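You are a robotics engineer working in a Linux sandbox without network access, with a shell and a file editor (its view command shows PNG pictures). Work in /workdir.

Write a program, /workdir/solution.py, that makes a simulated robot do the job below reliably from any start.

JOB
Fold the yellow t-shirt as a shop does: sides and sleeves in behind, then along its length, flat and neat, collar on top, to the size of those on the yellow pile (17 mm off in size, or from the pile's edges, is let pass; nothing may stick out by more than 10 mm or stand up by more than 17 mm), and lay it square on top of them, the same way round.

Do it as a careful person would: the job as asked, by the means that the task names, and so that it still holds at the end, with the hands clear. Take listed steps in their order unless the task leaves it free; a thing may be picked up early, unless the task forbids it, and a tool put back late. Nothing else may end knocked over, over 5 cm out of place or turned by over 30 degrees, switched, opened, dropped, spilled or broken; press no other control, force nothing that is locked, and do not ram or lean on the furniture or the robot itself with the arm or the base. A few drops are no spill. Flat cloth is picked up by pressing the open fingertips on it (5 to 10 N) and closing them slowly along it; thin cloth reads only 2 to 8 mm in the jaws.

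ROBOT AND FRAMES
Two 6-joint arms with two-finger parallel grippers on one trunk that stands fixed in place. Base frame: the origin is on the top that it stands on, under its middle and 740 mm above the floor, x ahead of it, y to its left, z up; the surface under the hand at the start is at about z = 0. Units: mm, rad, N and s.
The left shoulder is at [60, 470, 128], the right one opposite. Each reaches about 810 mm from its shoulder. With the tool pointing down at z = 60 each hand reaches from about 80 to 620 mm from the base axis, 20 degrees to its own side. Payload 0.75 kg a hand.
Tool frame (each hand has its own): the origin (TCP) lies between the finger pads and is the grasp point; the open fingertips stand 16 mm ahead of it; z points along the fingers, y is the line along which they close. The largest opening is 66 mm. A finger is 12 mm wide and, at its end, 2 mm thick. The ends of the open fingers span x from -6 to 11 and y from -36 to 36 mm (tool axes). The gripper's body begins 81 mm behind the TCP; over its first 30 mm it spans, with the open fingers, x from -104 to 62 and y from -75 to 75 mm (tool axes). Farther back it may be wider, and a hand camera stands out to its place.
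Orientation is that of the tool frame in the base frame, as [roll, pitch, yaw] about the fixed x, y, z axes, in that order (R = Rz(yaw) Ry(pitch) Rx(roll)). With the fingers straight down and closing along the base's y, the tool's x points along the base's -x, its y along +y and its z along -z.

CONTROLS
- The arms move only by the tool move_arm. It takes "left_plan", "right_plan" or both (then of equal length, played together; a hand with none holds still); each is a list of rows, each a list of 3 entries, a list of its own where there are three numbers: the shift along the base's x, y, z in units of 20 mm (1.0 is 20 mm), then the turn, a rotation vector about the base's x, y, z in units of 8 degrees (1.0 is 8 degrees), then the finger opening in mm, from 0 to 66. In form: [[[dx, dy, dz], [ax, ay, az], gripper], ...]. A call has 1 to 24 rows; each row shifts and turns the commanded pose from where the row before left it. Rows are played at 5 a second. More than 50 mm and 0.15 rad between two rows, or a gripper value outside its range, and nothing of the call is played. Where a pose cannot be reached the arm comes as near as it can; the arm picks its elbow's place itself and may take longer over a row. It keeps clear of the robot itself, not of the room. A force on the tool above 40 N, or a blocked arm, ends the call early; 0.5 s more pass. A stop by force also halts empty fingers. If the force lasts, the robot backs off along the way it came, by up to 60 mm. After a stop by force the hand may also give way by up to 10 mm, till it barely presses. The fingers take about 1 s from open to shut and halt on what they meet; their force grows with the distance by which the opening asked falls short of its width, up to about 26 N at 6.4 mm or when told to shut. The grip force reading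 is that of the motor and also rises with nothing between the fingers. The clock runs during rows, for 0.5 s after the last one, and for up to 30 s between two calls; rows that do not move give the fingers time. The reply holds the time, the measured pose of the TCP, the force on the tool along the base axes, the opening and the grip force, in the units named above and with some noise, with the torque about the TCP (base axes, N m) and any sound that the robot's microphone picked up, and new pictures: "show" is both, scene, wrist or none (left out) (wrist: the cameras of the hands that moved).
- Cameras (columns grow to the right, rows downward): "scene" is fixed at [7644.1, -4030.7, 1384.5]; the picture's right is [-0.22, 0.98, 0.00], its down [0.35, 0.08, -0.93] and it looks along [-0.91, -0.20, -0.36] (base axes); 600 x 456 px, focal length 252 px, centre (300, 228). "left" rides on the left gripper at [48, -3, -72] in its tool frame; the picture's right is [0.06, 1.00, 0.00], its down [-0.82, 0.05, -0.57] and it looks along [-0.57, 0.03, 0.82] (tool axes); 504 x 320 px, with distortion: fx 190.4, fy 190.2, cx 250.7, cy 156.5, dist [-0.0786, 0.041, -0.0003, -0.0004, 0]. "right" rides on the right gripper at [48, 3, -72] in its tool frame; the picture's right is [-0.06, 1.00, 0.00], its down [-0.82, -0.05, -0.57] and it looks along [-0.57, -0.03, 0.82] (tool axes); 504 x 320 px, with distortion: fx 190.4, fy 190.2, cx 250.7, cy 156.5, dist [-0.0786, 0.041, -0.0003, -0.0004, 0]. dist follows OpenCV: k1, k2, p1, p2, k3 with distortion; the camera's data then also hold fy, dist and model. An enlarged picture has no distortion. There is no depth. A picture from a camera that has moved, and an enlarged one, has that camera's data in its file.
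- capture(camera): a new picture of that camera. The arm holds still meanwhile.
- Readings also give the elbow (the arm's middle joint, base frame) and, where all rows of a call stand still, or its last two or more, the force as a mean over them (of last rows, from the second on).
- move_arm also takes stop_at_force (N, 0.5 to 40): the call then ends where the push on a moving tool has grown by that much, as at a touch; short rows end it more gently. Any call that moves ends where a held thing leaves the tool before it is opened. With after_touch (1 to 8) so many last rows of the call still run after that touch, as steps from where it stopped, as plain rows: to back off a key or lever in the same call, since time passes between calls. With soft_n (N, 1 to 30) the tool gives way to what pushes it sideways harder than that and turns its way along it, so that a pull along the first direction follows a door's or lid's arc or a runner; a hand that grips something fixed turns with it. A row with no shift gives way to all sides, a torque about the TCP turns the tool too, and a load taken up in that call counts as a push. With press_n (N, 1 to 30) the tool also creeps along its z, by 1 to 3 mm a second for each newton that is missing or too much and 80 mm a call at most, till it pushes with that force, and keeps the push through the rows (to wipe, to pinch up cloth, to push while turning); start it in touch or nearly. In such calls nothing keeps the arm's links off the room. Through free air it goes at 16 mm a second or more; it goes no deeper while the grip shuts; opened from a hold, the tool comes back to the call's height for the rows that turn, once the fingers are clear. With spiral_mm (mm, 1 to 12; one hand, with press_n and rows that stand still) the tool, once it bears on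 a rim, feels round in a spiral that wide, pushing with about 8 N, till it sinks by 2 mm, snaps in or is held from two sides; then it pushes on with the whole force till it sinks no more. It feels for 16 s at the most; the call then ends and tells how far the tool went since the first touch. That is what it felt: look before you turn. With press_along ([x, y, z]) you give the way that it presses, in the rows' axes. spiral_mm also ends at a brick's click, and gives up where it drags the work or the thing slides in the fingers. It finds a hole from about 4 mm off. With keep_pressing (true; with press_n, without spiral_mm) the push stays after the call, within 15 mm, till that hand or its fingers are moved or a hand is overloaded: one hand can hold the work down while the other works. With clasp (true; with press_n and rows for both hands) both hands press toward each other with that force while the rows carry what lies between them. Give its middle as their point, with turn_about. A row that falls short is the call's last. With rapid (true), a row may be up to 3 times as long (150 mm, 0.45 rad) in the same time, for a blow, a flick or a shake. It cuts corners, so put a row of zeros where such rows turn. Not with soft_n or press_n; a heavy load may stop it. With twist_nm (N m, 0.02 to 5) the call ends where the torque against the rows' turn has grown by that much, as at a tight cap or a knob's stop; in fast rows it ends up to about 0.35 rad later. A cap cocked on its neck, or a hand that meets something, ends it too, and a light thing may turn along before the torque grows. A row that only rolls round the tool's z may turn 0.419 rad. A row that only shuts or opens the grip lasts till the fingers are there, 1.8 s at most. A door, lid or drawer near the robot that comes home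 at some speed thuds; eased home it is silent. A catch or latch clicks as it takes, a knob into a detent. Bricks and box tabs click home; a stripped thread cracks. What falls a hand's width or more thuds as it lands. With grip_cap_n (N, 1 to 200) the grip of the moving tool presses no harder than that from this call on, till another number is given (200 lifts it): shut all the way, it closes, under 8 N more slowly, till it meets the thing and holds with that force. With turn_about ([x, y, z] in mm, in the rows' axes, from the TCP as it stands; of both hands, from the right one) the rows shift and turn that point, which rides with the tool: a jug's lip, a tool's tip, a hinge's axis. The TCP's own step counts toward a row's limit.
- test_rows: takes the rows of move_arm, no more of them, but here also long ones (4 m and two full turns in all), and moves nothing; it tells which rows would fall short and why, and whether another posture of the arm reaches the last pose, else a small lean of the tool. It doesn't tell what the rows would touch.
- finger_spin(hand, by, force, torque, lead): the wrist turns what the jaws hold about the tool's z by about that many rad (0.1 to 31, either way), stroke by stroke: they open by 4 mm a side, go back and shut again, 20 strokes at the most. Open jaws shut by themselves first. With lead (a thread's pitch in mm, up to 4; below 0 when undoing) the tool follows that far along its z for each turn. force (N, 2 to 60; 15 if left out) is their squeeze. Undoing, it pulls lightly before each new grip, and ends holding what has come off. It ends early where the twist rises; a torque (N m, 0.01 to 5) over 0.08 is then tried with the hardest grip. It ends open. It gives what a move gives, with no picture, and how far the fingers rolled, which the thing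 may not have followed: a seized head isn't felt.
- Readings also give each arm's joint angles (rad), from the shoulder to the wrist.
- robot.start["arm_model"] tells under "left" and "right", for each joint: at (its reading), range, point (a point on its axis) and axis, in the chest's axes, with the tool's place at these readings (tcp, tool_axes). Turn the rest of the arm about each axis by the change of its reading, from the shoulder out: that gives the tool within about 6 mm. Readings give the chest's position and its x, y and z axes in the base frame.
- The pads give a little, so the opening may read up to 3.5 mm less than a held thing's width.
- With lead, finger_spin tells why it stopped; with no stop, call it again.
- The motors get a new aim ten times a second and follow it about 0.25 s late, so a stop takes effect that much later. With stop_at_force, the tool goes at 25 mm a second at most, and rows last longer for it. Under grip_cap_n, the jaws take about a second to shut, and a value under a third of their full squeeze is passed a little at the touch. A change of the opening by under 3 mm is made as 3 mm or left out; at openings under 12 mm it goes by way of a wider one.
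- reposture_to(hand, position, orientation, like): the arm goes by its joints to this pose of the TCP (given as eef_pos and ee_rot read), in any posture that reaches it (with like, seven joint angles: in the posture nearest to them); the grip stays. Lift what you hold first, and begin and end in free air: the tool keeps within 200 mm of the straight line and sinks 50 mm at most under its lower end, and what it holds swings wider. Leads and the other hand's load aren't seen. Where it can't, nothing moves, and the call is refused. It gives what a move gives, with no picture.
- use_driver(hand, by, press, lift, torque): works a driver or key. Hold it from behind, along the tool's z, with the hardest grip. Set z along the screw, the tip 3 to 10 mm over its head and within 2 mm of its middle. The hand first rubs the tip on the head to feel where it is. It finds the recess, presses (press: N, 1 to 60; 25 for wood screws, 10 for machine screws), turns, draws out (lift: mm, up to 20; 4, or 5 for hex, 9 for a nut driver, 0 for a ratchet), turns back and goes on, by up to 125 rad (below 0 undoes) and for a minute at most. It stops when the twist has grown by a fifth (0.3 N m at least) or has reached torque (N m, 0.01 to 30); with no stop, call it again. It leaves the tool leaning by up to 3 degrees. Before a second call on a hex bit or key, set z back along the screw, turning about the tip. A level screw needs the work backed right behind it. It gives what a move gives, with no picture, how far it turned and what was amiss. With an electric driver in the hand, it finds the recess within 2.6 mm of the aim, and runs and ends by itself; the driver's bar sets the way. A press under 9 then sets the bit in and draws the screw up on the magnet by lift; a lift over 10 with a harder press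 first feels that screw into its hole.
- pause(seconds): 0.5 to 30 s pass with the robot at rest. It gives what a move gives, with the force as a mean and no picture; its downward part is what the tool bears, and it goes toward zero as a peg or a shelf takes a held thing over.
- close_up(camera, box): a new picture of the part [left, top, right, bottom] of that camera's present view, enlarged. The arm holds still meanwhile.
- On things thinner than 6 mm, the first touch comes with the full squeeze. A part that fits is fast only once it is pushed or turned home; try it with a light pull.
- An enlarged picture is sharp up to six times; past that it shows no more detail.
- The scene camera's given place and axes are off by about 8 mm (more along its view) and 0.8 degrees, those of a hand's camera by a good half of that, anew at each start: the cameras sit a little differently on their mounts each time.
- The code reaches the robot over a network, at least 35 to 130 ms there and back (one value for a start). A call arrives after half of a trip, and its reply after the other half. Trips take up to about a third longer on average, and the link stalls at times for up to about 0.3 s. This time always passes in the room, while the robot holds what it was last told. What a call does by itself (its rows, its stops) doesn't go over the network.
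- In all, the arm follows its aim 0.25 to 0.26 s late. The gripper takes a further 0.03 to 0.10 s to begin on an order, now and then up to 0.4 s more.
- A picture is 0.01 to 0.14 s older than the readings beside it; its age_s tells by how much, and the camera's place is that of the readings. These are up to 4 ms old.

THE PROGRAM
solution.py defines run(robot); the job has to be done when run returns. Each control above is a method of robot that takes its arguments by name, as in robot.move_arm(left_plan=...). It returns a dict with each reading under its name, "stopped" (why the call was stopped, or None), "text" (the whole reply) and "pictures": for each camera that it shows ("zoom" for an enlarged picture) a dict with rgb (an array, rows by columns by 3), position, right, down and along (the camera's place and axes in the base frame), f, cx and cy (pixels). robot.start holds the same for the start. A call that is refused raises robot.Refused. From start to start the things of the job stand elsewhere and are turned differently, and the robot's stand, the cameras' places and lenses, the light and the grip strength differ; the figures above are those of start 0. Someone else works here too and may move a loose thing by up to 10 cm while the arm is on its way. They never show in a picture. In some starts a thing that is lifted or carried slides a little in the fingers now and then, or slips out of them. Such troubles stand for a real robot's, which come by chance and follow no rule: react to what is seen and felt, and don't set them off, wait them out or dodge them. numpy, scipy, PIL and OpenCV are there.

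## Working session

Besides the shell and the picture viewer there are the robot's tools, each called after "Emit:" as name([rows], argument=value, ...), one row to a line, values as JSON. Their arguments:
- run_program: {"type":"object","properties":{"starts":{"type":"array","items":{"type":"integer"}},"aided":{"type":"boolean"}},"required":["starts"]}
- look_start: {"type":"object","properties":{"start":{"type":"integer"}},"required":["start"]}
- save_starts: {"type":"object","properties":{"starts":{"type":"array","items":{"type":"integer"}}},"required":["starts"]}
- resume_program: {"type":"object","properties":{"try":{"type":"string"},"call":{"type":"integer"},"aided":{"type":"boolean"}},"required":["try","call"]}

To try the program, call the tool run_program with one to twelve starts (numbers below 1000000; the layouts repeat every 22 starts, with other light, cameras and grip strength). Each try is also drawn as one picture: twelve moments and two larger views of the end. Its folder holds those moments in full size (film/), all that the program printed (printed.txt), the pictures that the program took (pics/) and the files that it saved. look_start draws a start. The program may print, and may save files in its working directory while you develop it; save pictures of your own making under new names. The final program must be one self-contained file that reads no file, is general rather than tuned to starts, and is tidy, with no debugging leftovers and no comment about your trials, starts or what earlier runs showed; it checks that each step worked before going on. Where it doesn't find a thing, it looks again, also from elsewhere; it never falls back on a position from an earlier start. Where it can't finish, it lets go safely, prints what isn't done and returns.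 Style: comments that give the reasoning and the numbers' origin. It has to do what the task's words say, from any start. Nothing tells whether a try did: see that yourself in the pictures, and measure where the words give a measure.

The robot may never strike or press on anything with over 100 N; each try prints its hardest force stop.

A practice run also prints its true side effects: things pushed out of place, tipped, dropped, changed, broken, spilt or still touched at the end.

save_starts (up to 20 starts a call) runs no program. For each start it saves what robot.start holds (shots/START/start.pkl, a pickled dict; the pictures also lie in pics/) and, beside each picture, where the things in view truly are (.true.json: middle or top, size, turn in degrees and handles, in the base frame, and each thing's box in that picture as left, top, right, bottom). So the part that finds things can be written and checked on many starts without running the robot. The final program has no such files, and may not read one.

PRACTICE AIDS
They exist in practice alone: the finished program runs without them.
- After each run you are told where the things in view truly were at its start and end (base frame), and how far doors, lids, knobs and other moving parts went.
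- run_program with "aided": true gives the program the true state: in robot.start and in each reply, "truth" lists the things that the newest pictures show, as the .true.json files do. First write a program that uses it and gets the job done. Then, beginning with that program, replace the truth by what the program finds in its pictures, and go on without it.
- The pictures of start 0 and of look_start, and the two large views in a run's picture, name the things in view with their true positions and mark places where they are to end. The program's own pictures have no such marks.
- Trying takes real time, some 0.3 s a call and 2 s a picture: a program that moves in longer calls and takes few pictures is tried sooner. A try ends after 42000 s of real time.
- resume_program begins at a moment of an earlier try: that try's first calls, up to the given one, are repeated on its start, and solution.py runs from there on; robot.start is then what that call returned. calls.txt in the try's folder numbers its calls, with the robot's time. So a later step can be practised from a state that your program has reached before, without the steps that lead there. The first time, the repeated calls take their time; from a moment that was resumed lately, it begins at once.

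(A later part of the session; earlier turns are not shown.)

```bash
cd /workdir/dev; cat p2_see.py p3_shape.py
```

```text
# ---------------------------------------------------------------------------
# Seeing the table.  Hand pictures are laid onto a level plane, which gives a
# plan view in millimetres.
# ---------------------------------------------------------------------------
class Plan:
    """A grid over part of the table: rows run along x, columns along y."""

    def __init__(self, centre, half, cell):
        self.cell = cell
        self.origin = np.asarray(centre[:2], float) - half
        self.shape = tuple((2 * np.broadcast_to(half, 2) / cell).astype(int) + 1)
        self.xy = self.origin + cell * np.stack(np.mgrid[:self.shape[0], :self.shape[1]], -1)

    def read(self, image, points):
        """An image's values at points given in millimetres."""
        index = (np.asarray(points)[..., :2] - self.origin) / self.cell
        return ndimage.map_coordinates(image, np.moveaxis(index, -1, 0), order=1, mode="nearest")

    def depth(self, mask):
        """The distance from a mask's edge in millimetres, positive inside."""
        inner, outer = (cv2.distanceTransform(m.astype(np.uint8), cv2.DIST_L2, 5) for m in (mask, ~mask))
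        return np.clip(np.where(mask, inner - .5, .5 - outer), -1e4, 1e4) * self.cell

    def opened(self, mask, radius):
        """The mask without its parts that are too narrow for a disc."""
        return self.depth(self.depth(mask) > radius) > -radius

    def closed(self, mask, radius):
        return ~self.opened(~mask, radius)

    def lay(self, view, z, hidden=()):
        """A view's colours on the plane at height z, and how well each cell is seen."""
        points = np.dstack([self.xy, np.broadcast_to(z, self.shape)])
        pixels = view.project(points)
        colour = cv2.remap(view.rgb, pixels, None, cv2.INTER_CUBIC).astype(np.float32) * view.gain
        ray = view.camera()[0] - points
        far = np.linalg.norm(ray, axis=2)
        sharp = np.minimum(view.k[0, 0] / far * self.cell, 1)
        return colour, cv2.remap(view.usable(hidden), pixels, None, cv2.INTER_LINEAR) * (ray[..., 2] / far) ** 2 * sharp

    def mosaic(self, views, z, hidden=()):
        total, weight = np.zeros(self.shape + (3,)), np.zeros(self.shape)
        for view in views:
            colour, w = self.lay(view, z, hidden)
            w = w.astype(float) ** 8      # nearly a choice of the best view, but without seams
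            total += colour * w[..., None]
            weight += w
        return (total / np.maximum(weight, 1e-30)[..., None]).astype(np.float32), weight > 1e-14


def balance(view):
    """The gains that make the grey table top read 200 in each colour."""
    spots = np.stack(np.mgrid[-300:501:12, -420:421:12, 0:1], -1).reshape(-1, 3)
    u, v = view.project(spots).round().astype(int).T
    inside = (u >= 0) & (u < view.rgb.shape[1]) & (v >= 0) & (v < view.rgb.shape[0])
    u, v = u[inside], v[inside]
    colours = view.rgb[v, u][view.free()[v, u]].astype(float)
    colours = colours[colours.min(1) > 0.68 * colours.max(1)]
    if len(colours) < 20:
        return np.full(3, 200 / np.percentile(view.rgb, 90), np.float32)
    bright = colours.sum(1)
    return (200 / np.median(colours[bright > 0.8 * np.percentile(bright, 85)], axis=0)).astype(np.float32)


def tint(colour):
    """How far a colour lacks blue (0 for grey), and its hue from 0 for red to 1 for pure yellow."""
    r, g, b = np.moveaxis(colour, -1, 0)
    return 1 - 2 * b / np.maximum(r + g, 1), (g - b) / np.maximum(r - b, 1)


def yellow(colour):
    """Shirt cloth has a strength of 0.45 to 0.7 at a hue of 0.75; bare wood about 0.35 at a hue of 0.6."""
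    strength, hue = tint(colour)
    return (strength > 0.31 + 2.2 * np.maximum(0.74 - hue, 0)) & (hue < 1.05) & (colour[..., 0] > 25)


def lettered(colour):
    """The dull violet of the print's lettering."""
    r, g, b = np.moveaxis(colour, -1, 0)
    return (b > 1.04 * g) & (r > 1.02 * g) & (b > 0.85 * r) & (g > 40) & (g < 175)


class Lookouts:
    """Safe poses from which the hand cameras look down on the table."""

    def __init__(self, arms):
        self.arms, self.poses = arms, {}
        for hand, sign in zip(HANDS, (1, -1)):
            found = []
            for height, out, swing, (yaw, lean) in itertools.product(
                    (260, 330, 410, 490), range(130, 620, 60), range(-165, 20, 12),
                    # With the hand turned round, the camera gets farthest out and still looks straight down.
                    [*itertools.product((-70, -35, 0, 35, 70), (-12, 0, 14)), (-140, -22), (140, -22)]):
                eye = at(SHOULDER[hand][:2] + out * towards(sign * rad(swing)), height)
                r = tool(sign * rad(swing + yaw), rad(lean) * towards(sign * rad(swing + yaw)))
                p = eye - r @ [48, 0, -72]      # where the camera rides on the hand
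                if sign * p[1] > 20 and (height > 300 or out > 450) and reachable(hand, p, r):
                    q = inverse(hand, p, r)
                    if pole_gap(hand, q) > 40:
                        found.append((q, eye, r))
            self.poses[hand] = [np.array(x) for x in zip(*found)]

    def quality(self, hand, spots):
        """How well each pose shows each spot: best from straight above and near."""
        _, eye, r = self.poses[hand]
        ray = (spots[None] - eye[:, None]).astype(np.float32)
        v = ray @ r.astype(np.float32)
        # Clear of the fingers and inside the picture: from 2 degrees short of the fingers' direction
        # to 23 beyond it, and 42 degrees to each side.
        inside = (-v[..., 0] > -0.035 * v[..., 2]) & (-v[..., 0] < 0.42 * v[..., 2]) & (np.abs(v[..., 1]) < 0.9 * v[..., 2])
        far = np.linalg.norm(ray, axis=2)
        return inside * (0.3 + 0.7 * (ray[..., 2] / far) ** 4) * np.minimum(480 / far, 1)

    def scan(self, spots, z=0., hands=HANDS, enough=0.8, rounds=4, zoom=2):
        """Pictures that together show all the spots, chosen one after another for what they add."""
        arms = self.arms
        spots = np.c_[np.asarray(spots)[:, :2], np.full(len(spots), z)]
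        qualities = {h: np.minimum(self.quality(h, spots), enough) for h in hands}
        have, views = np.zeros(len(spots)), []
        for _ in range(rounds):
            goals = {}
            for hand in sorted(hands, key=lambda h: -np.maximum(qualities[h] - have, 0).mean(1).max()):
                joints = self.poses[hand][0]
                gain = np.maximum(qualities[hand] - have, 0).mean(1)
                worth = gain / (1 + 0.08 * np.abs(joints - arms.joints(hand)).max(1))
                safe = (k for k in np.argsort(-worth)[:400] if gain[k] > 0.006 and arms.intrusion(hand, joints[k], 40) == 0)
                for k in itertools.islice(safe, 40):
                    if arms.clear({**goals, hand: joints[k]}):
                        goals[hand] = joints[k]
                        have = np.maximum(have, qualities[hand][k])
                        break
            if not goals:
                break
            arms.swing(goals, rest=1, grips=dict.fromkeys(goals, OPEN))
            for hand in goals:
                views += shoot(arms, hand, zoom)
        return views


def shoot(arms, hand, zoom=2):
    """A picture, and enlarged ones of those parts of its free half that show cloth."""
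    view = arms.view(hand)
    view.gain = arms.gain[hand] = balance(view)
    views = [view]
    cloth = yellow(view.rgb * view.gain) & view.free()
    cloth[170:] = False
    cloth = cv2.morphologyEx(cloth.astype(np.uint8), cv2.MORPH_OPEN, np.ones((3, 3), np.uint8)) > 0
    height, width = np.array(cloth.shape) // max(zoom, 1)
    while zoom > 1 and cloth.sum() > 150 and len(views) < 7:
        rows, columns = np.nonzero(cloth)
        left = int(np.clip(columns.min() - 12, 0, cloth.shape[1] - width))
        top = int(np.clip(rows[columns < left + width].min() - 12, 0, cloth.shape[0] - height))
        views.append(arms.view(hand, (left, top, left + width, top + height)))
        cloth[top:top + height - 12, left:left + width - (12 if left + width < cloth.shape[1] else 0)] = False
    return views


# ---------------------------------------------------------------------------
# The shirt's outline.  In the shirt's own frame u runs from the collar's two
# tips towards the hem and v across, from the middle line.
# ---------------------------------------------------------------------------
LENGTH, WIDTH = 430., 300.      # of the spread shirt's body, measured in plan views
# Half of the yoke's outline as (u, v): the back of the neck, the collar's tip and the sloping shoulder.
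HALF_YOKE = np.array([(12.5, 0), (12.3, 8), (11.6, 16), (10.3, 24), (8.3, 32), (5.6, 40), (2.8, 47), (1.5, 52),
                      (5, 57), (9, 63), (13, 71), (17, 79), (21, 87), (26, 97), (31, 108)])
YOKE = np.vstack([HALF_YOKE, HALF_YOKE[1:] * [1, -1]])


class Frame:
    """A place and a heading on the table."""

    def __init__(self, origin, angle):
        self.origin, self.angle = np.asarray(origin, float), float(angle)
        self.axes = np.array([towards(angle), towards(angle + math.pi / 2)])

    def world(self, uv):
        return self.origin + np.asarray(uv, float) @ self.axes

    def local(self, xy):
        return (np.asarray(xy)[..., :2] - self.origin) @ self.axes.T


class Shape:
    """A patch of cloth in a plan view."""

    def __init__(self, plan, colour, mask):
        self.plan, self.colour, self.mask = plan, colour, mask
        self.depth = cv2.GaussianBlur(plan.depth(mask), (0, 0), 0.8)
        self.points = plan.xy[mask]
        self.area = len(self.points) * plan.cell ** 2
        outline = max(cv2.findContours(mask.astype(np.uint8), cv2.RETR_EXTERNAL, cv2.CHAIN_APPROX_NONE)[0], key=len)
        self.outline = plan.origin + plan.cell * outline[:, 0, ::-1]
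        self.centre = self.points.mean(0)

    def inside(self, points):
        return self.plan.read(self.depth, points)

    def inward(self, point, radius=30):
        """The direction in which the cloth lies, seen from a point of its edge."""
        return unit(self.points[np.linalg.norm(self.points - point, axis=1) < radius].mean(0) - point)

    def printed(self):
        """The points that show the print's blue lettering."""
        return self.plan.xy[self.mask & lettered(self.colour)]

    def fit_yoke(self, span=115, body=150):
        """The frame that puts the yoke's outline on this one, and the mean miss in millimetres.

        The yoke is compared out to `span` on each side, and cloth has to follow it as far as `body`.
        """
        yoke = YOKE[np.abs(YOKE[:, 1]) < span]
        chest = np.mgrid[45:body + 1:35, -60:61:40].reshape(2, -1).T

        def misses(pose):
            frame = Frame(pose[:2], pose[2] / 100)
            return np.r_[self.inside(frame.world(yoke)), np.minimum(self.inside(frame.world(chest)), 0) / 2]

        def cost(pose):
            return np.minimum(np.abs(misses(pose)), 8).sum() / len(yoke)

        # Any point of the outline may be the back of the neck; the chord across it gives the heading.
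        points = self.outline[::2]
        reach = int(22 / self.plan.cell)
        chords = np.roll(points, reach, 0) - np.roll(points, -reach, 0)
        angles = np.arctan2(chords[:, 0], -chords[:, 1])
        ahead = np.c_[np.cos(angles), np.sin(angles)]
        flip = self.inside(points + 25 * ahead) < self.inside(points - 25 * ahead)
        angles, ahead[flip] = angles + math.pi * flip, -ahead[flip]
        starts = sorted(np.c_[points - HALF_YOKE[0, 0] * ahead, 100 * angles], key=cost)[:6]
        best = min((optimize.least_squares(misses, s, loss="cauchy", f_scale=1.5, diff_step=None, max_nfev=15,
                                           jac=lambda p: np.array([misses(p + e) - misses(p - e)
                                                                   for e in np.eye(3) / 2]).T).x
                    for s in starts), key=cost)
        return Frame(best[:2], wrap(best[2] / 100)), cost(best)


def cloth_patches(plan, views, z, hidden=()):
    """The patches of shirt cloth in a plan view at height z, the largest first."""
    colour, seen = plan.mosaic(views, z, hidden)
    colour = cv2.GaussianBlur(colour, (0, 0), 0.6)
    mask = plan.opened(yellow(colour) & seen, 3)
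    # The print is not yellow: add its strokes, and fill what is enclosed.
    lettering = (plan.depth(mask) > -9) & seen & lettered(colour)
    mask = ndimage.binary_fill_holes(plan.closed(mask | lettering, 3))
    labels, count = ndimage.label(mask)
    sizes = np.bincount(labels.ravel(), minlength=count + 1)[1:] * plan.cell ** 2
    return [Shape(plan, colour, labels == k + 1) for k in np.argsort(-sizes) if sizes[k] > 8000]
```

```bash
cd /workdir/dev; cat p4_hands.py
```

```text
# ---------------------------------------------------------------------------
# Handling cloth: choosing how to hold the hand, pinching and letting go.
# ---------------------------------------------------------------------------
HOPELESS = 14.     # a strain from which on a spot is taken to be out of reach


def strain(arms, hand, spot, forced=1., beside=None, wound=0.):
    """How awkward a spot is for a hand.

    `forced` weighs each rad by which the reach turns the tool, and `wound` a wrist that is turned far
    round; `beside` is the other arm's posture.
    """
    q = posture(hand, spot)
    p, r = forward(hand, q)[:2]
    crowding = 0. if beside is None else max(0., 30 - arm_gap({hand: q, other(hand): beside}))
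    return (np.linalg.norm(p + TIP * r[:, 2] - spot[:3]) + 100 * np.maximum(np.maximum(Q_MIN - q, q - Q_MAX), 0).sum()
            + 0.6 * max(0., 18 - pole_gap(hand, q)) + 0.5 * arms.intrusion(hand, q) + 0.4 * crowding
            + wound * (q[5] ** 2 + (q[3] + q[5]) ** 2) + 10 * wound * max(0., abs(q[5]) - 1.8)
            + forced * angle_between(r, tool(spot[3], spot[4:])))


def easiest(options, trouble):
    """Of (cost, thing) pairs, the thing whose cost plus trouble is least, and that sum."""
    best, least = None, math.inf
    for cost, thing in sorted(options, key=lambda option: option[0]):
        if cost >= least:
            break
        cost += trouble(thing)
        if cost < least:
            best, least = thing, cost
    return best, least


def landing(arms, hand, xy, z, across, slack=rad(45), lean=(0., 0.), dip=0., beside=None):
    """The easiest spot, and its strain, at which both fingertips meet the table, closing about along `across`.

    The tool leans only about its closing line, so that the tips stay level, but for `dip`, by which the
    finger that closes in the direction of `across` stands lower than the other.
    """
    options = []
    for turn, side, pitch in itertools.product(np.linspace(-slack, slack, 7), (-1, 1),
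                                               np.radians([-30, -20, -10, 0, 10, 20, 28, 35, 41, 46])):
        yaw = across + turn + side * math.pi / 2
        spot = make_spot(xy, z, yaw, pitch * towards(yaw) + dip * towards(across + turn))
        options.append(((turn / rad(25)) ** 2 + np.sum((pitch * towards(yaw) - lean) ** 2) / rad(28) ** 2, spot))
    return easiest(options, lambda spot: strain(arms, hand, spot, 50, beside, 0.2))


def aloft(arms, hand, xy, z, yaw, lean=(0., 0.), beside=None):
    """The easiest spot near the wished yaw and lean for a hand that already holds cloth, and its strain."""
    extras = [np.zeros(2)] + [rad(size) * towards(rad(way)) for size in (8, 18, 30, 45, 60) for way in range(0, 360, 30)]
    options = [((turn / rad(15)) ** 2 + extra @ extra / rad(30) ** 2, make_spot(xy, z, yaw + turn, lean + extra))
               for turn in np.radians([0, -15, 15, -35, 35]) for extra in extras]
    return easiest(options, lambda spot: strain(arms, hand, spot, 0, beside))


def inward_leans(points):
    """Two grippers are too bulky to stand upright less than 260 mm apart: the lean that each then needs."""
    line = (points["left"] - points["right"])[:2]
    lean = rad(26) * min(1.1, max(0., (260 - np.linalg.norm(line)) / 120)) * unit(line)
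    return {"left": -lean, "right": lean}


def farther_first(points):
    """The hands, the one that has the longer reach first."""
    return sorted(HANDS, key=lambda h: -np.linalg.norm(points[h][:2] - SHOULDER[h][:2]))


def both_aloft(arms, points, z, yaws, leans=None):
    """Spots for two hands that hold cloth and keep clear of each other, and the greater of their strains."""
    spots, worst, beside, leans = {}, 0., None, leans or inward_leans(points)
    for hand in farther_first(points):
        spots[hand], cost = aloft(arms, hand, points[hand], z, yaws[hand], leans[hand], beside)
        worst, beside = max(worst, cost), posture(hand, spots[hand])
    return spots, worst


class Grip:
    """A pinch at the cloth's edge.

    The inner finger presses on the cloth, a bite's length inside the edge, and stays there.  The outer one
    comes down on the bare table, a little lower, and sweeps the edge up against it, with all its layers.
    """

    def __init__(self, arms, hand, edge, inward, bite, z=2., lean=(0., 0.), slack=rad(45), beside=None, dip=rad(6)):
        self.bite, self.opening = bite, min(OPEN, bite + 16)
        self.spot, self.cost = landing(arms, hand, edge + bite * inward, z, heading(inward), slack, lean, dip, beside)
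        self.inward = inward
        closing = towards(self.spot[3] + math.pi / 2)
        self.drift = closing * np.sign(closing @ inward) * (self.opening / 2 - 1.5)

    def start(self):
        """The spot at which the open fingers come down."""
        return shifted(self.spot, -self.drift)

    def correct(self, view, height):
        """Shifts the grip to where a close picture shows the edge, which lies at about that height."""
        steps = np.arange(-32., 42)
        along = np.array([-self.inward[1], self.inward[0]])
        xy = self.spot[:2] + (steps[:, None, None] - self.bite) * self.inward + np.arange(-4, 5, 2)[:, None] * along
        pixels = view.project(np.dstack([xy, np.full(xy.shape[:2], height)]))
        seen = cv2.remap(view.usable(), pixels, None, cv2.INTER_LINEAR).min(1) > 0.1
        cloth = yellow(cv2.remap(view.rgb, pixels, None, cv2.INTER_LINEAR) * view.gain).mean(1) > 0.5
        # From outside inwards: three steps of bare table, then, after a blurred one or two, four of cloth.
        edges = [k for k in range(5, len(steps) - 4)
                 if seen[k - 5:k + 4].all() and cloth[k:k + 4].all() and not cloth[k - 5:k - 2].any()]
        NOTE("  edge", view.hand, steps[edges[0]] if edges else None, int(seen.sum()))  # DEV
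        if edges:
            self.spot = shifted(self.spot, (steps[edges[0]] - 0.5) * self.inward)


def stand_off(arms, spots):
    """Brings the open hands to 100 mm from their spots: back along the fingers, if there is room for that."""
    places = {}
    for hand, spot in spots.items():
        back = -100 * forward(hand, posture(hand, spot))[1][:, 2]
        places[hand] = easiest([(0, shifted(spot, back, max(back[2], 85))), (2, shifted(spot, z=100))],
                               lambda place: strain(arms, hand, place))[0]
    arms.travel({h: posture(h, s) for h, s in places.items()}, grips=dict.fromkeys(spots, OPEN), rest=1)
    arms.spot.update(places)


def pressing(hand, spot, force):
    """The command that presses the fingertips straight down on a spot.

    The joints are springs, so it lies below the spot, by 2.5 mm more for what isn't known of the height.
    """
    yielding = give(hand, posture(hand, spot))
    way = -yielding * (force + 2.5 / yielding[2])
    return shifted(spot, way, way[2])


def pinch(arms, spots, openings, drifts=None, height=35., force=8.):
    """Presses the fingertips on the cloth and shuts them slowly, while the hands drift sideways.

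    A halt over the spot takes out what the joints' friction has left of error.
    """
    Move(arms, spots).to({h: shifted(s, z=height) for h, s in spots.items()}, 20, openings, 5).play(learn=1)
    PEEK(arms, spots, "hover")  # DEV
    pressed = {h: pressing(h, s, force) for h, s in spots.items()}
    shut = {h: shifted(s, (drifts or {}).get(h, (0, 0))) for h, s in pressed.items()}
    rows = math.ceil(max(arms.grip[h] for h in spots) / 7)
    if not Move(arms, spots).to(spots, step=14).to(pressed).to().to(shut, grip=0, rows=rows).play():
        # Cloth that buckles between the fingers can pass for a lost hold, which ends the call.
        Move(arms, spots).to(grip=0).play()
    NOTE("pinched", {h: (arms.tip(h).round(1).tolist(), arms.width(h)) for h in spots})  # DEV


def take(arms, grips, edge_height, height=35.):
    """Has each hand look at its edge from close by, and pinch it.  Returns the hands that hold cloth."""
    stand_off(arms, {h: g.start() for h, g in grips.items()})
    for hand, grip in grips.items():
        view = arms.view(hand)
        _KEEP.setdefault("spy", []).append([len(_LOG), view, grip.spot.copy(), grip.inward, grip.bite, edge_height])  # DEV
        grip.correct(view, edge_height)
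    pinch(arms, {h: g.start() for h, g in grips.items()}, {h: g.opening for h, g in grips.items()},
          {h: g.drift for h, g in grips.items()}, height)
    for hand, grip in grips.items():
        NOTE("  slid", hand, arms.tip(hand)[:2] - grip.spot[:2])  # DEV
        grip.spot[:2] = arms.tip(hand)[:2]
    return [h for h in grips if holding(arms, [h])]


def holding(arms, hands):
    """Empty fingers read 0; even one layer of cloth keeps them 0.6 mm apart."""
    return all(arms.width(h) > 0.4 for h in hands)


def let_go(arms, hands, opening=30., strokes=None):
    """Opens and rises.

    A stroke is a sideways shift, which lays the pinched bit over: first the finger on that side moves
    away while the other one stays, then the other one follows it, rising.
    """
    PEEK(arms, hands, "held")  # DEV
    opened, stroked = {}, {}
    for hand in hands:
        stroke = (strokes or {}).get(hand, np.zeros(2))
        closing = forward(hand, arms.joints(hand))[1][:, 1] * opening / 2
        opened[hand] = shifted(arms.spot[hand], closing * np.sign(closing[:2] @ stroke), abs(closing[2]))
        stroked[hand] = shifted(opened[hand], stroke, 0.4 * np.linalg.norm(stroke))
    move = Move(arms, hands).to(opened, grip=opening, rows=3).to().to(stroked, step=14)
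    if not move.to({h: shifted(s, z=100) for h, s in stroked.items()}).play():
        Move(arms, hands).to(grip=opening).to({h: shifted(arms.spot[h], z=100) for h in hands}).play()


def stand_back(arms, *hands):
    arms.travel({h: np.r_[arms.joints(h)[0], DRAWN_IN] for h in hands})


def hang_and_lay(arms, end, side, way, span, length, shake=True, drag=25.):
    """Lifts what both hands hold till it hangs free, and draws it onto the table so that they end at `end`.

    `side` is the heading from the right hand to the left one, and `way` the direction of the drawing.
    Returns False if a hand has lost its hold.
    """
    held = {h: arms.spot[h] for h in HANDS}
    line = (held["left"] - held["right"])[:2]
    middle, top = (held["left"] + held["right"])[:2] / 2, length + 45
    start, turn = end - way * (length + drag), wrap(side - heading(line))

    def pair(centre, z, width=span, share=1.):
        half = width / 2 * towards(heading(line) + share * turn)
        return both_aloft(arms, {"left": centre + half, "right": centre - half}, z,
                          {h: s[3] + share * turn for h, s in held.items()})[0]

    centre = start + way * 0.35 * length
    lift = Move(arms, HANDS).to({h: make_spot(s, 45, s[3], s[4:]) for h, s in held.items()})
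    if not (lift.play() and holding(arms, HANDS)):
        return False
    move = Move(arms, HANDS).to(pair((middle + centre) / 2, 0.55 * top, min(span, np.linalg.norm(line) + 30), 0.7), 42)
    move.to(pair(centre, top), 42)
    if shake:
        for shift in (60, -60, 60, -60):
            move.to(pair(centre + way * shift, top, span - 10), 110)
    move.to(pair(start, top), 42).to(rows=2)
    move.to(pair(start + way * 25, length - 15), 42).to(pair(end - way * 45, 45), 42).to(pair(end, 12), 30)
    return move.play() and holding(arms, HANDS)
```

```bash
cd /workdir/dev; cat p5_fold.py lib2.py k13.py
```

```text
# ---------------------------------------------------------------------------
# Folding a shirt that lies spread and face down.
# ---------------------------------------------------------------------------
STATIONS = np.arange(35., LENGTH - 10, 10)    # the u at which the sides are measured


def reaches(shape, frame, stations=STATIONS):
    """How far the cloth reaches out from the middle line at each station, for v > 0 and for v < 0."""
    u, v = frame.local(shape.outline).T
    near = np.abs(u - stations[:, None]) < 6
    return np.array([np.where(near, sign * v, 0).max(1) for sign in (1, -1)])


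def ends(shape, frame, v, width=6):
    """The u at which the cloth begins and ends, at v from the middle line."""
    local = frame.local(shape.points)
    u = local[np.abs(local[:, 1] - v) < width, 0]
    return np.percentile(u, [0.5, 99.5])


def middle_line(shape, yoke):
    """The yoke's frame, turned half way towards the middle of the tail so that both flaps get wide enough."""
    tail = (STATIONS > 280) & (STATIONS < 390)
    one, two = reaches(shape, yoke)[:, tail]
    return Frame(yoke.origin, yoke.angle + 0.6 * np.median((one - two) / 2 / STATIONS[tail]))


def strip_line(shape, frame, stations=STATIONS[2:-3]):
    """The frame that runs midway between the two sides of the narrow shirt."""
    one, two = reaches(shape, frame, stations)
    slope, offset = np.polyfit(stations, (one - two) / 2, 1)
    return Frame(frame.world((0, offset)), frame.angle + slope)


class Turn:
    """One hand's turning in of a side, by its outermost cloth between two values of u."""

    def __init__(self, arms, hand, shape, frame, sign, zone, half, style):
        self.arms, self.hand, self.frame, self.sign, self.half, self.style = arms, hand, frame, sign, half, style
        self.outward = sign * frame.axes[1]
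        points = shape.plan.xy[shape.depth > 9]
        points = points[shape.inside(points + style["bite"] * self.outward) > 0]
        u, v = frame.local(points).T
        point = points[np.argmax(np.where((u > zone[0]) & (u < zone[1]), sign * v + zone[2] * u, -np.inf))]
        self.grip = Grip(arms, hand, point + style["bite"] * self.outward, -self.outward, style["bite"])

    def way(self):
        """The pinched point goes to its mirror image in the fold line, less what the fold's bend takes up."""
        spot = self.grip.spot
        u, out = self.frame.local(spot) * (1, self.sign)
        goal = min(2 * self.half - out + self.style["bend"], self.half - 14)
        height = 0.38 * (out - goal) + 12
        self.note = (self.hand, self.sign, round(u), round(out), round(goal))  # DEV
        return [aloft(self.arms, self.hand, self.frame.world((u, self.sign * (out + share * (goal - out)))), z, spot[3],
                      (1 - share) * spot[4:] + share * self.style["to"] * self.outward)[0]
                for share, z in ((0.2, 0.8 * height), (0.65, height), (1, 13))]

    def postures(self):
        return [posture(self.hand, spot) for spot in [self.grip.start()] + self.way()]


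def turn_in(arms, shape, frame, needs, half, style):
    """Turns in the first of the needed (side, zone), and another with the other hand if the two keep apart.

    Returns those that were held to the end.
    """
    turns = {h: Turn(arms, h, shape, frame, *needs[0], half, style) for h in HANDS}
    first = min(HANDS, key=lambda h: turns[h].grip.cost + 0.002 * np.linalg.norm(turns[h].grip.spot[:3] - SHOULDER[h]))
    if turns[first].grip.cost > HOPELESS:
        raise Trouble("a side of the shirt is out of reach")
    turns, jobs, second = {first: turns[first]}, {first: needs[0]}, other(first)
    for sign, zone in needs[1:]:
        if sign != needs[0][0] and zone != needs[0][1] and all(n[0] != sign for n in needs[:needs.index((sign, zone))]):
            turn = Turn(arms, second, shape, frame, sign, zone, half, style)
            if turn.grip.cost < 6 and all(arm_gap({first: a, second: b}) > 35
                                          for a, b in zip(turns[first].postures(), turn.postures())):
                turns[second], jobs[second] = turn, (sign, zone)
                break
    else:
        stand_back(arms, second)
    held = take(arms, {h: t.grip for h, t in turns.items()}, 7)
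    if held:
        ways, move = {h: turns[h].way() for h in held}, Move(arms, held)
        NOTE("  turn", [turns[h].note for h in held])  # DEV
        for k in range(3):
            move.to({h: way[k] for h, way in ways.items()}, step=30)
        move.play()
    done = [jobs[h] for h in held if holding(arms, [h])]
    let_go(arms, turns, 28, {h: -t.outward * style["stroke"] * (h in held) for h, t in turns.items()})
    return done


def smooth_in(arms, frame, sign, u, reach, half, force):
    """Rolls a flap farther in by stroking it: the fold moves by two thirds of the stroke."""
    outward = sign * frame.axes[1]
    point = frame.world((u, sign * (reach - 18)))
    options = {h: landing(arms, h, point, 4, frame.angle, lean=-rad(10) * outward) for h in HANDS}
    hand = min(HANDS, key=lambda h: options[h][1])
    spot, stroke = options[hand][0], -outward * min(1.4 * (reach - half), 44)
    NOTE("  smooth", hand, sign, u, round(reach), round(np.linalg.norm(stroke)))  # DEV
    stand_back(arms, other(hand))
    stand_off(arms, {hand: spot})
    Move(arms, [hand]).to({hand: shifted(spot, z=35)}, 24).play(learn=1)
    pressed = pressing(hand, shifted(spot, z=2.5), force)
    move = Move(arms, [hand]).to({hand: pressed}, 14).to({hand: shifted(pressed, stroke)}, 11).to()
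    move.to({hand: shifted(spot, stroke, 100)}).play()


def sides_of(frame):
    """The sign of v on each hand's side of the shirt."""
    left = 1 if frame.axes[1][1] > 0 else -1
    return {"left": left, "right": -left}


def end_grips(arms, shape, frame, end, bite, z):
    """Grips for both hands at one end of the narrow shirt: 0 is the one of least u, 1 the other."""
    inward = 1 - 2 * end
    room = reaches(shape, frame, np.array([ends(shape, frame, 0)[end] + inward * 32]))[:, 0]
    places = {h: sign * np.clip(room[int(sign < 0)] - 14, 60, 76) for h, sign in sides_of(frame).items()}
    edges = {h: frame.world((ends(shape, frame, v)[end], v)) for h, v in places.items()}
    grips, beside, leans = {}, None, inward_leans(edges)
    for hand in farther_first(edges):
        grips[hand] = Grip(arms, hand, edges[hand], frame.axes[0] * inward, bite, z, leans[hand], beside=beside)
        beside = posture(hand, grips[hand].spot)
    return grips


def side_grips(arms, shape, frame, u, bite, z):
    """Grips for both hands across the two sides, level with each other."""
    room = reaches(shape, frame, np.array([u]))[:, 0]
    signs = sides_of(frame)
    edges = {h: frame.world((u, sign * room[int(sign < 0)])) for h, sign in signs.items()}
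    return {h: Grip(arms, h, edges[h], -sign * frame.axes[1], bite, z, slack=rad(20), dip=rad(15))
            for h, sign in signs.items()}


def fold_up(arms, shape, frame, line, end, style):
    """Folds the narrow shirt about u = line, by one of its ends."""
    grips = end_grips(arms, shape, frame, end, style["bite"], 3)
    NOTE("half", {h: (frame.local(g.spot), g.spot[3:], g.cost) for h, g in grips.items()})  # DEV
    if len(take(arms, grips, 8)) < 2:
        let_go(arms, HANDS, style["bite"] + 10, {h: -8 * g.inward for h, g in grips.items()})
        return False
    held = {h: frame.local(g.spot) for h, g in grips.items()}
    height = style["arc"] * LENGTH / 2

    def way(share, z):
        points = {h: frame.world((u + share * 2 * (line - u), v)) for h, (u, v) in held.items()}
        return both_aloft(arms, points, z, {h: g.spot[3] for h, g in grips.items()},
                          {h: lean - share * style["trail"] * grips[h].inward for h, lean in inward_leans(points).items()})[0]

    move = Move(arms, HANDS)
    for share, z in ((0.02, 35), (0.28, 0.85 * height), (0.55, height), (0.9, 55)):
        move.to(way(share, z), step=40)
    move.play(learn=1)
    Move(arms, HANDS).to(way(1, 24), step=30).play()
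    let_go(arms, HANDS, style["bite"] + 10, {h: g.inward * style["stroke"] for h, g in grips.items()})
    return True
def look(A, L, name, spots, z, hidden, zoom=2, rounds=3):
    if min(A.tip(h)[2] for h in HANDS) < 260 and arm_gap({h: A.joints(h) for h in HANDS}) < 120:
        stand_back(A, *HANDS)
    views = L.scan(spots, z, rounds=rounds, zoom=zoom)
    KEEP(name, views)
    t = TRUTH(A); KEEP(name + "_T", t)
    if t: NOTE(name, "open", t["lies_open"], "top", t["top_z"], "centre", t["centre"], t["own_corners"], t["neck"], "corners", t["corners"])
    P = Plan((spots.max(0) + spots.min(0)) / 2, np.ptp(spots, axis=0) / 2 + 70, 1.5)
    return cloth_patches(P, views, z, hidden)[0]
def area(F, u, v):
    return F.world(np.stack(np.meshgrid(np.linspace(*u, 11), np.linspace(*v, 9)), -1).reshape(-1, 2))
def corner_grips(S, way, inset):
    side = heading(way) + math.pi / 2
    pts = S.plan.xy[S.depth > inset]
    return {h: pts[np.argmax(pts @ (way + s * .8 * towards(side)))] for h, s in zip(HANDS, (1, -1))}
def stereo(A, L, name, centre, z, hand="right"):
    stand_back(A, other(hand))
    spots = area(Frame(centre, 0), (-110, 110), (-110, 110))
    views = L.scan(spots, z, hands=[hand], rounds=1, enough=1)
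    p, r = forward(hand, A.joints(hand))[:2]
    for s in (70, -70):
        q = inverse(hand, p + s * r[:, 1], r)
        if reachable(hand, p + s * r[:, 1], r) and pole_gap(hand, q) > 25 and A.clear({hand: q}):
            A.swing({hand: q}, rest=1); views += shoot(A, hand)
    KEEP(name, views); KEEP(name + "_T", TRUTH(A))
KEYS = {(264.3, 371.8): 0, (253.1, 334.1): 1, (324.2, 442.1): 2, (232.7, 348.5): 3, (352.9, 394.4): 4, (319.8, 481.3): 5, (279.4, 312.2): 6, (341.6, 355.7): 7, (260.4, 384.7): 8, (351.8, 447.1): 9, (386.1, 458.5): 10, (330.9, 454.5): 11}
def VARIANT(robot):
    p = robot.start["left_eef_pos"]
    return KEYS[min(KEYS, key=lambda k: abs(k[0] - p[0]) + abs(k[1] - p[1]))]
```

```bash
cd /workdir/dev; cat e11.py; cat piles.json; cat off.py
```

```text
def run(robot):
    A = Arms(robot); v = VARIANT(robot)
    try:
        NOTE(v, survey(A)); L = Lookouts(A); KEEP("survey", [])
        pile = Frame((229, -265), rad(-28))
        box = [np.array([[*pile.world((a * 125, b * 105)), z] for a in (-1, 1) for b in (-1, 1) for z in (0, 66)])]
        A.skyline = lambda p: np.where((np.abs(pile.local(p)) < (125, 105)).all(1), 70, np.where(p[:, 0] > 700, 280, 6))
        spots = {"left": make_spot((108, 108), 4, rad(-70), rad(12) * towards(rad(-75))), "right": make_spot((290, 58), 4, rad(70), rad(12) * towards(rad(66)))}
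        stand_off(A, spots); pinch(A, spots, 30, height=56, force=6)
        NOTE("lay1", hang_and_lay(A, np.array([165, 150.]), rad(80), -towards(rad(-10)), 318, 340, drag=30))
        let_go(A, HANDS, 40)
        S = look(A, L, "one", area(Frame((320, 130), 0), (-190, 190), (-200, 200)), 5, box)
        way = towards(rad(-13)); F = Frame((158, 133), rad(-12))
        for k in range(2):
            g = corner_grips(S, way, 17)
            spots = {h: landing(A, h, g[h], 2, heading(way))[0] for h in HANDS}
            stand_off(A, spots); pinch(A, spots, 28, force=7)
            NOTE("lay2", g, hang_and_lay(A, np.array([552, 53.]), rad(77), way, np.linalg.norm(g["left"] - g["right"]) + 5, 400, shake=False, drag=20))
            let_go(A, HANDS, 36, dict.fromkeys(HANDS, way * 8))
            S = look(A, L, f"two{k}", np.vstack([area(F, (-10, 440), (-160, 160)), area(F, (40, 180), (-225, 225))[::3]]), 5, box)
            yoke, miss = S.fit_yoke(); NOTE("yoke", yoke.origin, math.degrees(yoke.angle), miss)
            if miss < 2.2: break
        else: return
        F = middle_line(S, yoke); st = dict(bite=19, bend=4, to=rad(12), stroke=14); half = 88
        hem, sleeve = (365, 450, .4), (25, 190, -.2)
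        needs = [(-1, hem), (1, hem), (-1, sleeve), (1, sleeve)]
        def report(name):
            sp = reaches(S, F) - 90; NOTE(name, F.origin, round(math.degrees(F.angle), 1), sp[0, ::3].round().astype(int), sp[1, ::3].round().astype(int)); return sp
        for k in range(5):
            report("spare")
            done = turn_in(A, S, F, needs, half, st)
            needs = [n for n in needs if n not in done]
            S = look(A, L, f"side{k}", np.vstack([area(F, (-10, 440), (-125, 125))] + [area(F, (40, 180), (-225, 225))[::3]] * bool(needs)), 7, box)
            if not needs:
                FAKE(A, F, 0, 430, 99)
                sp = reaches(S, F) - 90
                for sign, side in zip((1, -1), sp):
                    for zone in (sleeve, hem):
                        if side[(STATIONS > zone[0]) & (STATIONS < zone[1])].max() > 34: needs.append((sign, zone))
                if not needs: break
        for k in range(3):
            sp = report("before")
            i, j = np.unravel_index(sp.argmax(), sp.shape)
            if sp.max() < 7: break
            u = np.clip(STATIONS[sp[i] > sp.max() - 3].mean(), 55, 395)
            smooth_in(A, F, 1 - 2 * i, u, 90 + sp[i][np.abs(STATIONS - u) < 25].mean(), half, 0)
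            S = look(A, L, f"smooth{k}", area(F, (-10, 440), (-110, 110)), 7, box)
        report("final"); F = strip_line(S, F); report("strip")
        kind = "BBBBBBBBAADD"[v]; by_hem = kind == "A"
        for k in range(2):
            ok = fold_up(A, S, F, 226 if by_hem else 228, int(by_hem), dict(bite=21, arc=.6, stroke=14, trail=rad(12)) if by_hem else dict(bite=26, arc=(.55, .85)[v % 2], stroke=20, trail=rad(12)))
            FAKE(A, F, 0 if by_hem else 230, 220 if by_hem else 450, 93)
            S = look(A, L, "half", area(F, (-10, 440) if not ok else (-10, 235) if by_hem else (215, 465), (-110, 110)), 14 if ok else 7, box)
            if ok: break
        stereo(A, L, "packet", S.centre, 20, "left")
        F = strip_line(S, F, np.arange(45., 200, 10) + (0 if by_hem else 205))
        uv = F.local(S.points); lo, hi = np.percentile(uv, [.1, 99.9], axis=0); NOTE("packet", lo, hi, hi - lo)
        bite = (20, 28)[v // 2 % 2] if kind == "B" else (44, 50)[v % 2]
        G = side_grips(A, S, F, hi[0] - 60, bite, 6) if kind == "B" else end_grips(A, S, F, int(not by_hem), bite, 5)
        NOTE("carry", {h: (F.local(g.spot), g.spot[3:], g.cost) for h, g in G.items()})
        take(A, G, 12 if kind == "B" else 6, 50)
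        held = {h: F.local(g.spot) for h, g in G.items()}
        mid = np.array([(lo[0] + hi[0]) / 2, 0]); flip = -1 if by_hem else 1
        goal = {h: pile.world((p - mid) * (flip, 1)) for h, p in held.items()}
        hang = abs(np.mean([p[0] for p in held.values()]) - (hi[0] if by_hem else lo[0])) + 8
        draw = pile.axes[0]; turn = wrap(pile.angle - F.angle); back = -flip * F.axes[0]
        pitch = rad(30) * (v // 4 % 2) if kind == "B" else 0
        m = Move(A, HANDS)
        def go(points, z, share, step=42, up=1.):
            leans = {h: rot_z(share * turn)[:2, :2] @ g.spot[4:] + up * pitch * draw for h, g in G.items()} if kind == "B" else None
            spots, c = both_aloft(A, points, z, {h: g.spot[3] + share * turn for h, g in G.items()}, leans); m.to(spots, step)
            NOTE("   way", round(z), round(c, 1), {h: (s, forward(h, posture(h, s))[1][:, 2]) for h, s in spots.items()})
        for a, z in ((5, 45), (.3 * hang, .78 * hang), (.85 * hang, 62 + hang + 25)):
            go({h: g.spot[:2] + back * a for h, g in G.items()}, z, 0, up=min(z / 150, 1))
        go({h: p - draw * (hang + 0) for h, p in goal.items()}, 62 + hang + 25, 1, 36)
        if not m.play(learn=.7): return
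        KEEP("hang", [A.view("right"), A.view("left")]); t = TRUTH(A); NOTE("hang", t["own_corners"], t["neck"], t["centre"], [A.width(h) for h in HANDS])
        m = Move(A, HANDS)
        for a, z in ((hang - 8, hang - 10), (.6 * hang, .66 * hang), (20, 50)):
            go({h: p - draw * a for h, p in goal.items()}, 62 + z, 1, 30)
        m.play(learn=1)
        KEEP("low", [A.view("right"), A.view("left")])
        m = Move(A, HANDS)
        if kind == "B":
            go({h: p + draw * 4 for h, p in goal.items()}, 62 + 36, 1, 30); go(goal, 62 + 11, 1, 14, up=.3)
        else: go(goal, 62 + (20 if by_hem else 10), 1, 20)
        m.play()
        signs = sides_of(pile)
        let_go(A, HANDS, min(bite + 12, 66), {h: (pile.axes[1] * signs[h] if kind == "B" else draw) * bite * .6 for h in HANDS})
        stand_back(A, *HANDS)
        def final(name):
            stereo(A, L, name, pile.origin, 80)
            try:
                S = cloth_patches(Plan(pile.origin, np.array([200, 200]), 1.5), _KEEP[name], 75)[0]; uv = pile.local(S.points); NOTE("on pile", np.percentile(uv, [.2, 99.8], axis=0).T.ravel())
            except IndexError: pass
            t = TRUTH(A); NOTE(name, "top", t["top_z"], "local", pile.local(np.array(t["corners"])).round().tolist(), "own", pile.local(np.array(t["own_corners"])).round().tolist(), "neck", pile.local(np.array(t["neck"])), "centre", pile.local(np.array(t["centre"])))
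        final("pile")
        h = "right"
        for k, (u, w) in enumerate(((-96, -45), (-96, 45), (60, 42), (60, -42))):
            spot = landing(A, h, pile.world((u, w)), 72, pile.angle + math.pi / 2)[0]
            if k == 0: stand_off(A, {h: spot}); m = Move(A, [h])
            m.to({h: shifted(spot, z=45)}).to({h: spot}, 16).to({h: pressing(h, spot, 3)}).to().to({h: shifted(spot, z=45)}, 25)
        m.to({h: shifted(spot, z=120)}).play()
        final("patted")
    finally:
        DUMP()
{"0": [167.0, -211.0, 31.0, 137.0, 153.0], "1": [197.0, -209.0, -19.0, 175.0, 46.0], "2": [255.0, -171.0, 8.0, 111.0, 208.0], "3": [175.0, -168.0, -8.0, 75.0, 173.0], "4": [222.0, -191.0, 23.0, 45.0, 149.0], "5": [197.0, -212.0, -34.0, 175.0, 26.0], "6": [203.0, -176.0, -13.0, 170.0, 146.0], "7": [226.0, -151.0, -9.0, 133.0, 127.0], "8": [239.0, -199.0, -36.0, 176.0, 233.0], "9": [125.0, -231.0, -7.0, 161.0, 97.0], "10": [201.0, -210.0, -6.0, 124.0, 121.0], "11": [165.0, -272.0, -12.0, 139.0, 141.0], "12": [84.0, -222.0, 8.0, 128.0, 125.0], "13": [229.0, -265.0, -28.0, 195.0, 89.0], "14": [127.0, -186.0, 18.0, 168.0, 168.0], "15": [40.0, -208.0, 24.0, 9.0, 161.0], "16": [253.0, -103.0, -13.0, 72.0, 226.0], "17": [38.0, 229.0, -170.0, 20.0, -179.0], "18": [251.0, -228.0, 29.0, 174.0, 44.0], "19": [123.0, -232.0, 3.0, 195.0, 70.0], "20": [252.0, -115.0, -33.0, 118.0, 148.0], "21": [-15.0, -245.0, 14.0, 90.0, 178.0]}# offline helpers
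import sys, os, glob, json
for f in ['p0_dev.py']+sorted(glob.glob('/workdir/dev/p[1-8]_*.py')):
    exec(compile(open(os.path.join('/workdir/dev',f)).read(),f,'exec'))
np.set_printoptions(suppress=True,linewidth=200,precision=2)
class FakeRobot:
    def __init__(s,start): s.start=start
def UNPACK(x):
    if isinstance(x,list): return [UNPACK(y) for y in x]
    if isinstance(x,dict):
        if '__view__' in x:
            v=View.__new__(View); v.fellow=np.r_[0,DRAWN_IN]; v.unhidden=None; v.gain=np.ones(3,np.float32); v.__dict__.update(x['__view__'])
            if v.rgb.ndim<3: v.rgb=np.ascontiguousarray(cv2.imdecode(v.rgb,1)[...,::-1])
            return v
        return {k:UNPACK(v) for k,v in x.items()}
    return x
def load(run):
    L,K=pickle.load(open(f'/workdir/runs/{run}/log.pkl','rb')); return L,UNPACK(K)
def save(path,img): cv2.imwrite(path,np.ascontiguousarray(np.clip(img,0,255).astype(np.uint8)[...,::-1]))
def tile(ims,cols,labels=None):
    ims=[np.clip(i if i.ndim==3 else np.dstack([i]*3),0,255).astype(np.uint8) for i in ims]
    h=max(i.shape[0] for i in ims);w=max(i.shape[1] for i in ims)
    W=np.zeros((h*((len(ims)+cols-1)//cols),w*cols,3),np.uint8)
    for k,i in enumerate(ims):
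        y,x=(k//cols)*h,(k%cols)*w; W[y:y+i.shape[0],x:x+i.shape[1]]=i
        if labels: cv2.putText(W,str(labels[k]),(x+3,y+14),0,.5,(255,0,255),1,cv2.LINE_AA)
    return W
def grid(img,P,step=50):
    """plan image turned so that x is up and y is left, with a labelled grid"""
    im=np.ascontiguousarray(np.clip(img,0,255).astype(np.uint8)[::-1,::-1]); H,W=im.shape[:2]
    x0,y0=P.origin; x1,y1=P.xy[-1,-1]
    for x in range(int(np.ceil(x0/step))*step,int(x1)+1,step):
        r=int(round((x1-x)/P.cell)); cv2.putText(im,str(x),(1,r-2),0,.35,(200,0,0),1,cv2.LINE_AA)
        for y in range(int(np.ceil(y0/step))*step,int(y1)+1,step):
            c=int(round((y1-y)/P.cell)); cv2.drawMarker(im,(c,r),(255,0,0),cv2.MARKER_CROSS,5)
    for y in range(int(np.ceil(y0/step))*step,int(y1)+1,step):
        cv2.putText(im,str(y),(int((y1-y)/P.cell)+2,H-3),0,.35,(200,0,0),1,cv2.LINE_AA)
    return im
def px(P,xy):
    x1,y1=P.xy[-1,-1]; return (int(round((y1-xy[1])/P.cell)),int(round((x1-xy[0])/P.cell)))
def marks(im,P,T):
    if not T: return im
    for k,c in enumerate(T['own_corners']+[T['neck']]):
        cv2.circle(im,px(P,c),3,(0,0,255),-1); cv2.putText(im,['h0','h1','s2','s3','n'][k],tuple(np.add(px(P,c),(4,-3)).tolist()),0,.4,(0,0,255),1,cv2.LINE_AA)
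    return im
```

```bash
cd /workdir/dev; sed -n 245,315p p1_core.py; cat fk.py; ls; ls ../runs | tail -40; cat t22.py
```

```text
            if opening > 0 and opening != self.grip[hand] and np.linalg.norm(p - p0) < 1.2:
                # A row that only moves the fingers would wait for them, for seconds if they are hindered.
                p = p0 + [0, 0, 1.2 if p0[2] < p[2] else -1.2]
            rows.append([((p - p0) / 20).round(5).tolist(), (rot_vector(r @ r0.T) / rad(8)).round(5).tolist(),
                         float(opening)])
            self.aim[hand], self.grip[hand] = (p, r), float(opening)
        return rows

    def play(self, paths, grips=None, learn=0., **options):
        """Runs lists of true joint angles, one a row.  Returns False if the arms were stopped short.

        What is left of the error afterwards is put down, by the share `learn`, to the command being
        elsewhere than thought; so `learn` must be 0 where the hand is meant to press on something.
        """
        count = max(len(p) for p in paths.values())
        openings = {h: np.atleast_1d((grips or {}).get(h, self.grip[h])) for h in paths}
        for first in range(0, count, 24):
            steps = range(first, min(first + 24, count))
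            plans = {h: self.rows(h, [p[min(i, len(p) - 1)] for i in steps],
                                  [openings[h][min(i, len(openings[h]) - 1)] for i in steps])
                     for h, p in paths.items()}
            rapid = any(np.linalg.norm(row[0]) > 2.48 or np.linalg.norm(row[1]) > 1.06   # a plain row's limits
                        for plan in plans.values() for row in plan)
            reply = self.call("move_arm", **{h + "_plan": plans[h] for h in plans}, **options,
                              **({"rapid": True} if rapid else {}))
            if reply["stopped"] or any("out of reach" in key for key in reply):
                for hand in paths:
                    self.aim[hand], self.goal[hand] = self.read_pose(hand), self.read_joints(hand)
                return False
        for hand in paths:
            (p, r), (p1, r1) = forward(hand, self.goal[hand])[:2], self.read_pose(hand)
            self.aim[hand] = (self.aim[hand][0] + learn * np.clip(p1 - p, -15, 15),
                              rot(learn * rot_vector(r1 @ r.T)) @ self.aim[hand][1])
        return True

    def clear(self, goals, starts=None):
        """Whether a swing to these joint angles keeps off the pole, the other arm and what lies on the table."""
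        starts = starts or {h: self.joints(h) for h in HANDS}
        ends = {**starts, **goals}
        # The way may be as tight as its ends are, but no tighter.
        floor = {h: min(forward(h, starts[h])[0][2], forward(h, ends[h])[0][2], 190) - 12 for h in goals}
        pole = {h: min(pole_gap(h, starts[h]), pole_gap(h, ends[h]), 30) - 4 for h in goals}
        apart = max(min(arm_gap(starts), arm_gap(ends), 70) - 4, 10)
        for t in np.linspace(0, 1, 16)[1:]:
            joints = {h: starts[h] + t * (ends[h] - starts[h]) for h in HANDS}
            if arm_gap(joints) < apart or any(pole_gap(h, joints[h]) < pole[h] or self.intrusion(h, joints[h]) > 25
                                              or forward(h, joints[h])[0][2] < floor[h] for h in goals):
                return False
        return True

    def intrusion(self, hand, q, headroom=0.):
        """How deep the gripper's body, the wrist or the forearm would dip into what stands about.

        If headroom is asked for, the fingertips count too.
        """
        p, r, elbow, wrist = forward(hand, q)
        points = np.vstack([p + SHELL @ r.T, wrist - 50 * UP, (wrist + elbow) / 2 - 50 * UP]
                           + ([p + TIP * r[:, 2]] if headroom else []))
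        return max(0., (self.skyline(points) + headroom - points[:, 2]).max())

    def swing(self, goals, rest=0, **options):
        """Goes to true joint angles along a straight line in joint space, in rapid rows of even length."""
        curves = {h: np.linspace(self.joints(h), q, 24) for h, q in goals.items()}
        spans = []
        for hand, curve in curves.items():
            poses = [forward(hand, q)[:2] for q in curve]
            spans.append([max(np.linalg.norm(b[0] - a[0]) / 100, angle_between(a[1], b[1]) / 0.33)
                          for a, b in zip(poses, poses[1:])])
        done = np.r_[0, np.cumsum(np.max(spans, axis=0) + 1e-9)]
        marks = np.r_[np.linspace(0, done[-1], math.ceil(done[-1]) + 1)[1:], [done[-1]] * rest]
        return self.play({h: np.stack([np.interp(marks, done, joint) for joint in c.T], 1)
from fake import *
P=Plan((340,170),np.array([340,340]),2.); m=np.full(P.shape+(3,),200,np.uint8); F=Frame((145,130),rad(-11))
h=np.vstack([HALF_YOKE,[(48,150),(95,222),(170,185),(165,150),(430,150)]]); pts=F.world(np.vstack([h,h[::-1]*[1,-1]]))
cv2.fillPoly(m,[((pts-P.origin)/P.cell)[:,::-1].round().astype(np.int32)],(230,190,70))
dry(sys.argv[1],int(sys.argv[2]),(P,m))
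build.sh
e1.py
e10.py
e11.py
e2.py
e3.py
e4.py
e5.py
e6.py
e7.py
e8.py
e9.py
fake.py
fitk.py
fk.py
k13.py
keys.py
lib0.py
lib1.py
lib2.py
mont.py
off.py
old
old_p1_core.txt
p0_dev.py
p1_core.py
p2_see.py
p3_shape.py
p4_hands.py
p5_fold.py
piles.json
sfm.py
t1.py
t10.py
t11.py
t12.py
t13.py
t14.py
t15.py
t16.py
t17.py
t18.py
t19.py
t2.py
t20.py
t21.py
t22.py
t3.py
t4.py
t5.py
t6.py
t7.py
t8.py
t9.py
x.py
014_start35
014_start57
014_start79
015_start13
016_start101
016_start123
016_start13
016_start145
016_start167
016_start189
016_start211
016_start233
016_start255
016_start35
016_start57
016_start79
017_start101
017_start123
017_start13
017_start145
017_start167
017_start189
017_start211
017_start233
017_start255
017_start35
017_start57
017_start79
018_start101
018_start123
018_start13
018_start145
018_start167
018_start189
018_start211
018_start233
018_start255
018_start35
018_start57
018_start79
from t18 import *
R=sys.argv[1]; ims=[];lab=[]
for a in sys.argv[2].split(','):
    s,keys=a.split(':'); L,K=load(f'{R}_start{s}')
    for key in keys.split('+'):
        if not K.get(key): continue
        T=K[key+'_T']; base=62 if T['centre'][2]>45 else 0
        P=Plan(T['centre'],np.array([150,145]),1.25)
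        H,q,n=relief(P,K[key],np.r_[0,np.arange(base+1,base+64,3.)])
        Hs=cv2.GaussianBlur(ndimage.median_filter(H,7),(0,0),2)
        P2=Plan(T['centre'],np.array([150,145]),.8)
        m=P2.mosaic(K[key][:4],base+20)[0]
        g=m[...,:2].mean(2); m=m*(1+1.0*(g-cv2.GaussianBlur(g,(0,0),16))/np.maximum(g,30))[...,None]
        c=cv2.applyColorMap(np.clip((H-base)*255/50,0,255).astype(np.uint8),cv2.COLORMAP_TURBO)[...,::-1]*np.clip(q/.4,0,1)[...,None]
        im=marks(grid(m*.95,P2,100),P2,T); c=cv2.resize(grid(c,P,1000),im.shape[1::-1])
        if base:
            t=max([x for c_,a_,r in L[-40:] for x in r.get('truth') or [] if x['name'].startswith('folded')]+[dict(centre=[229,-265,0],corners=None)],key=lambda x:x['centre'][2])
            F=K.get('pile_frame',(229,-265,rad(-28))); F=Frame(F[:2],F[2])
            for x in (im,c): cv2.polylines(x,[np.array([px(P2,F.world((a*114.5,b*94.5))) for a,b in ((1,1),(1,-1),(-1,-1),(-1,1))])],True,(0,160,0),1)
        ims+=[np.hstack([im,cv2.resize(c,None,fx=.5,fy=1)[:0].reshape(im.shape[0],0,3)]),c]; lab+=[f'{s} {key} {T["top_z"]-base}','']
save('/tmp/a.png',tile(ims,int(sys.argv[3]) if len(sys.argv)>3 else 4,lab))
```

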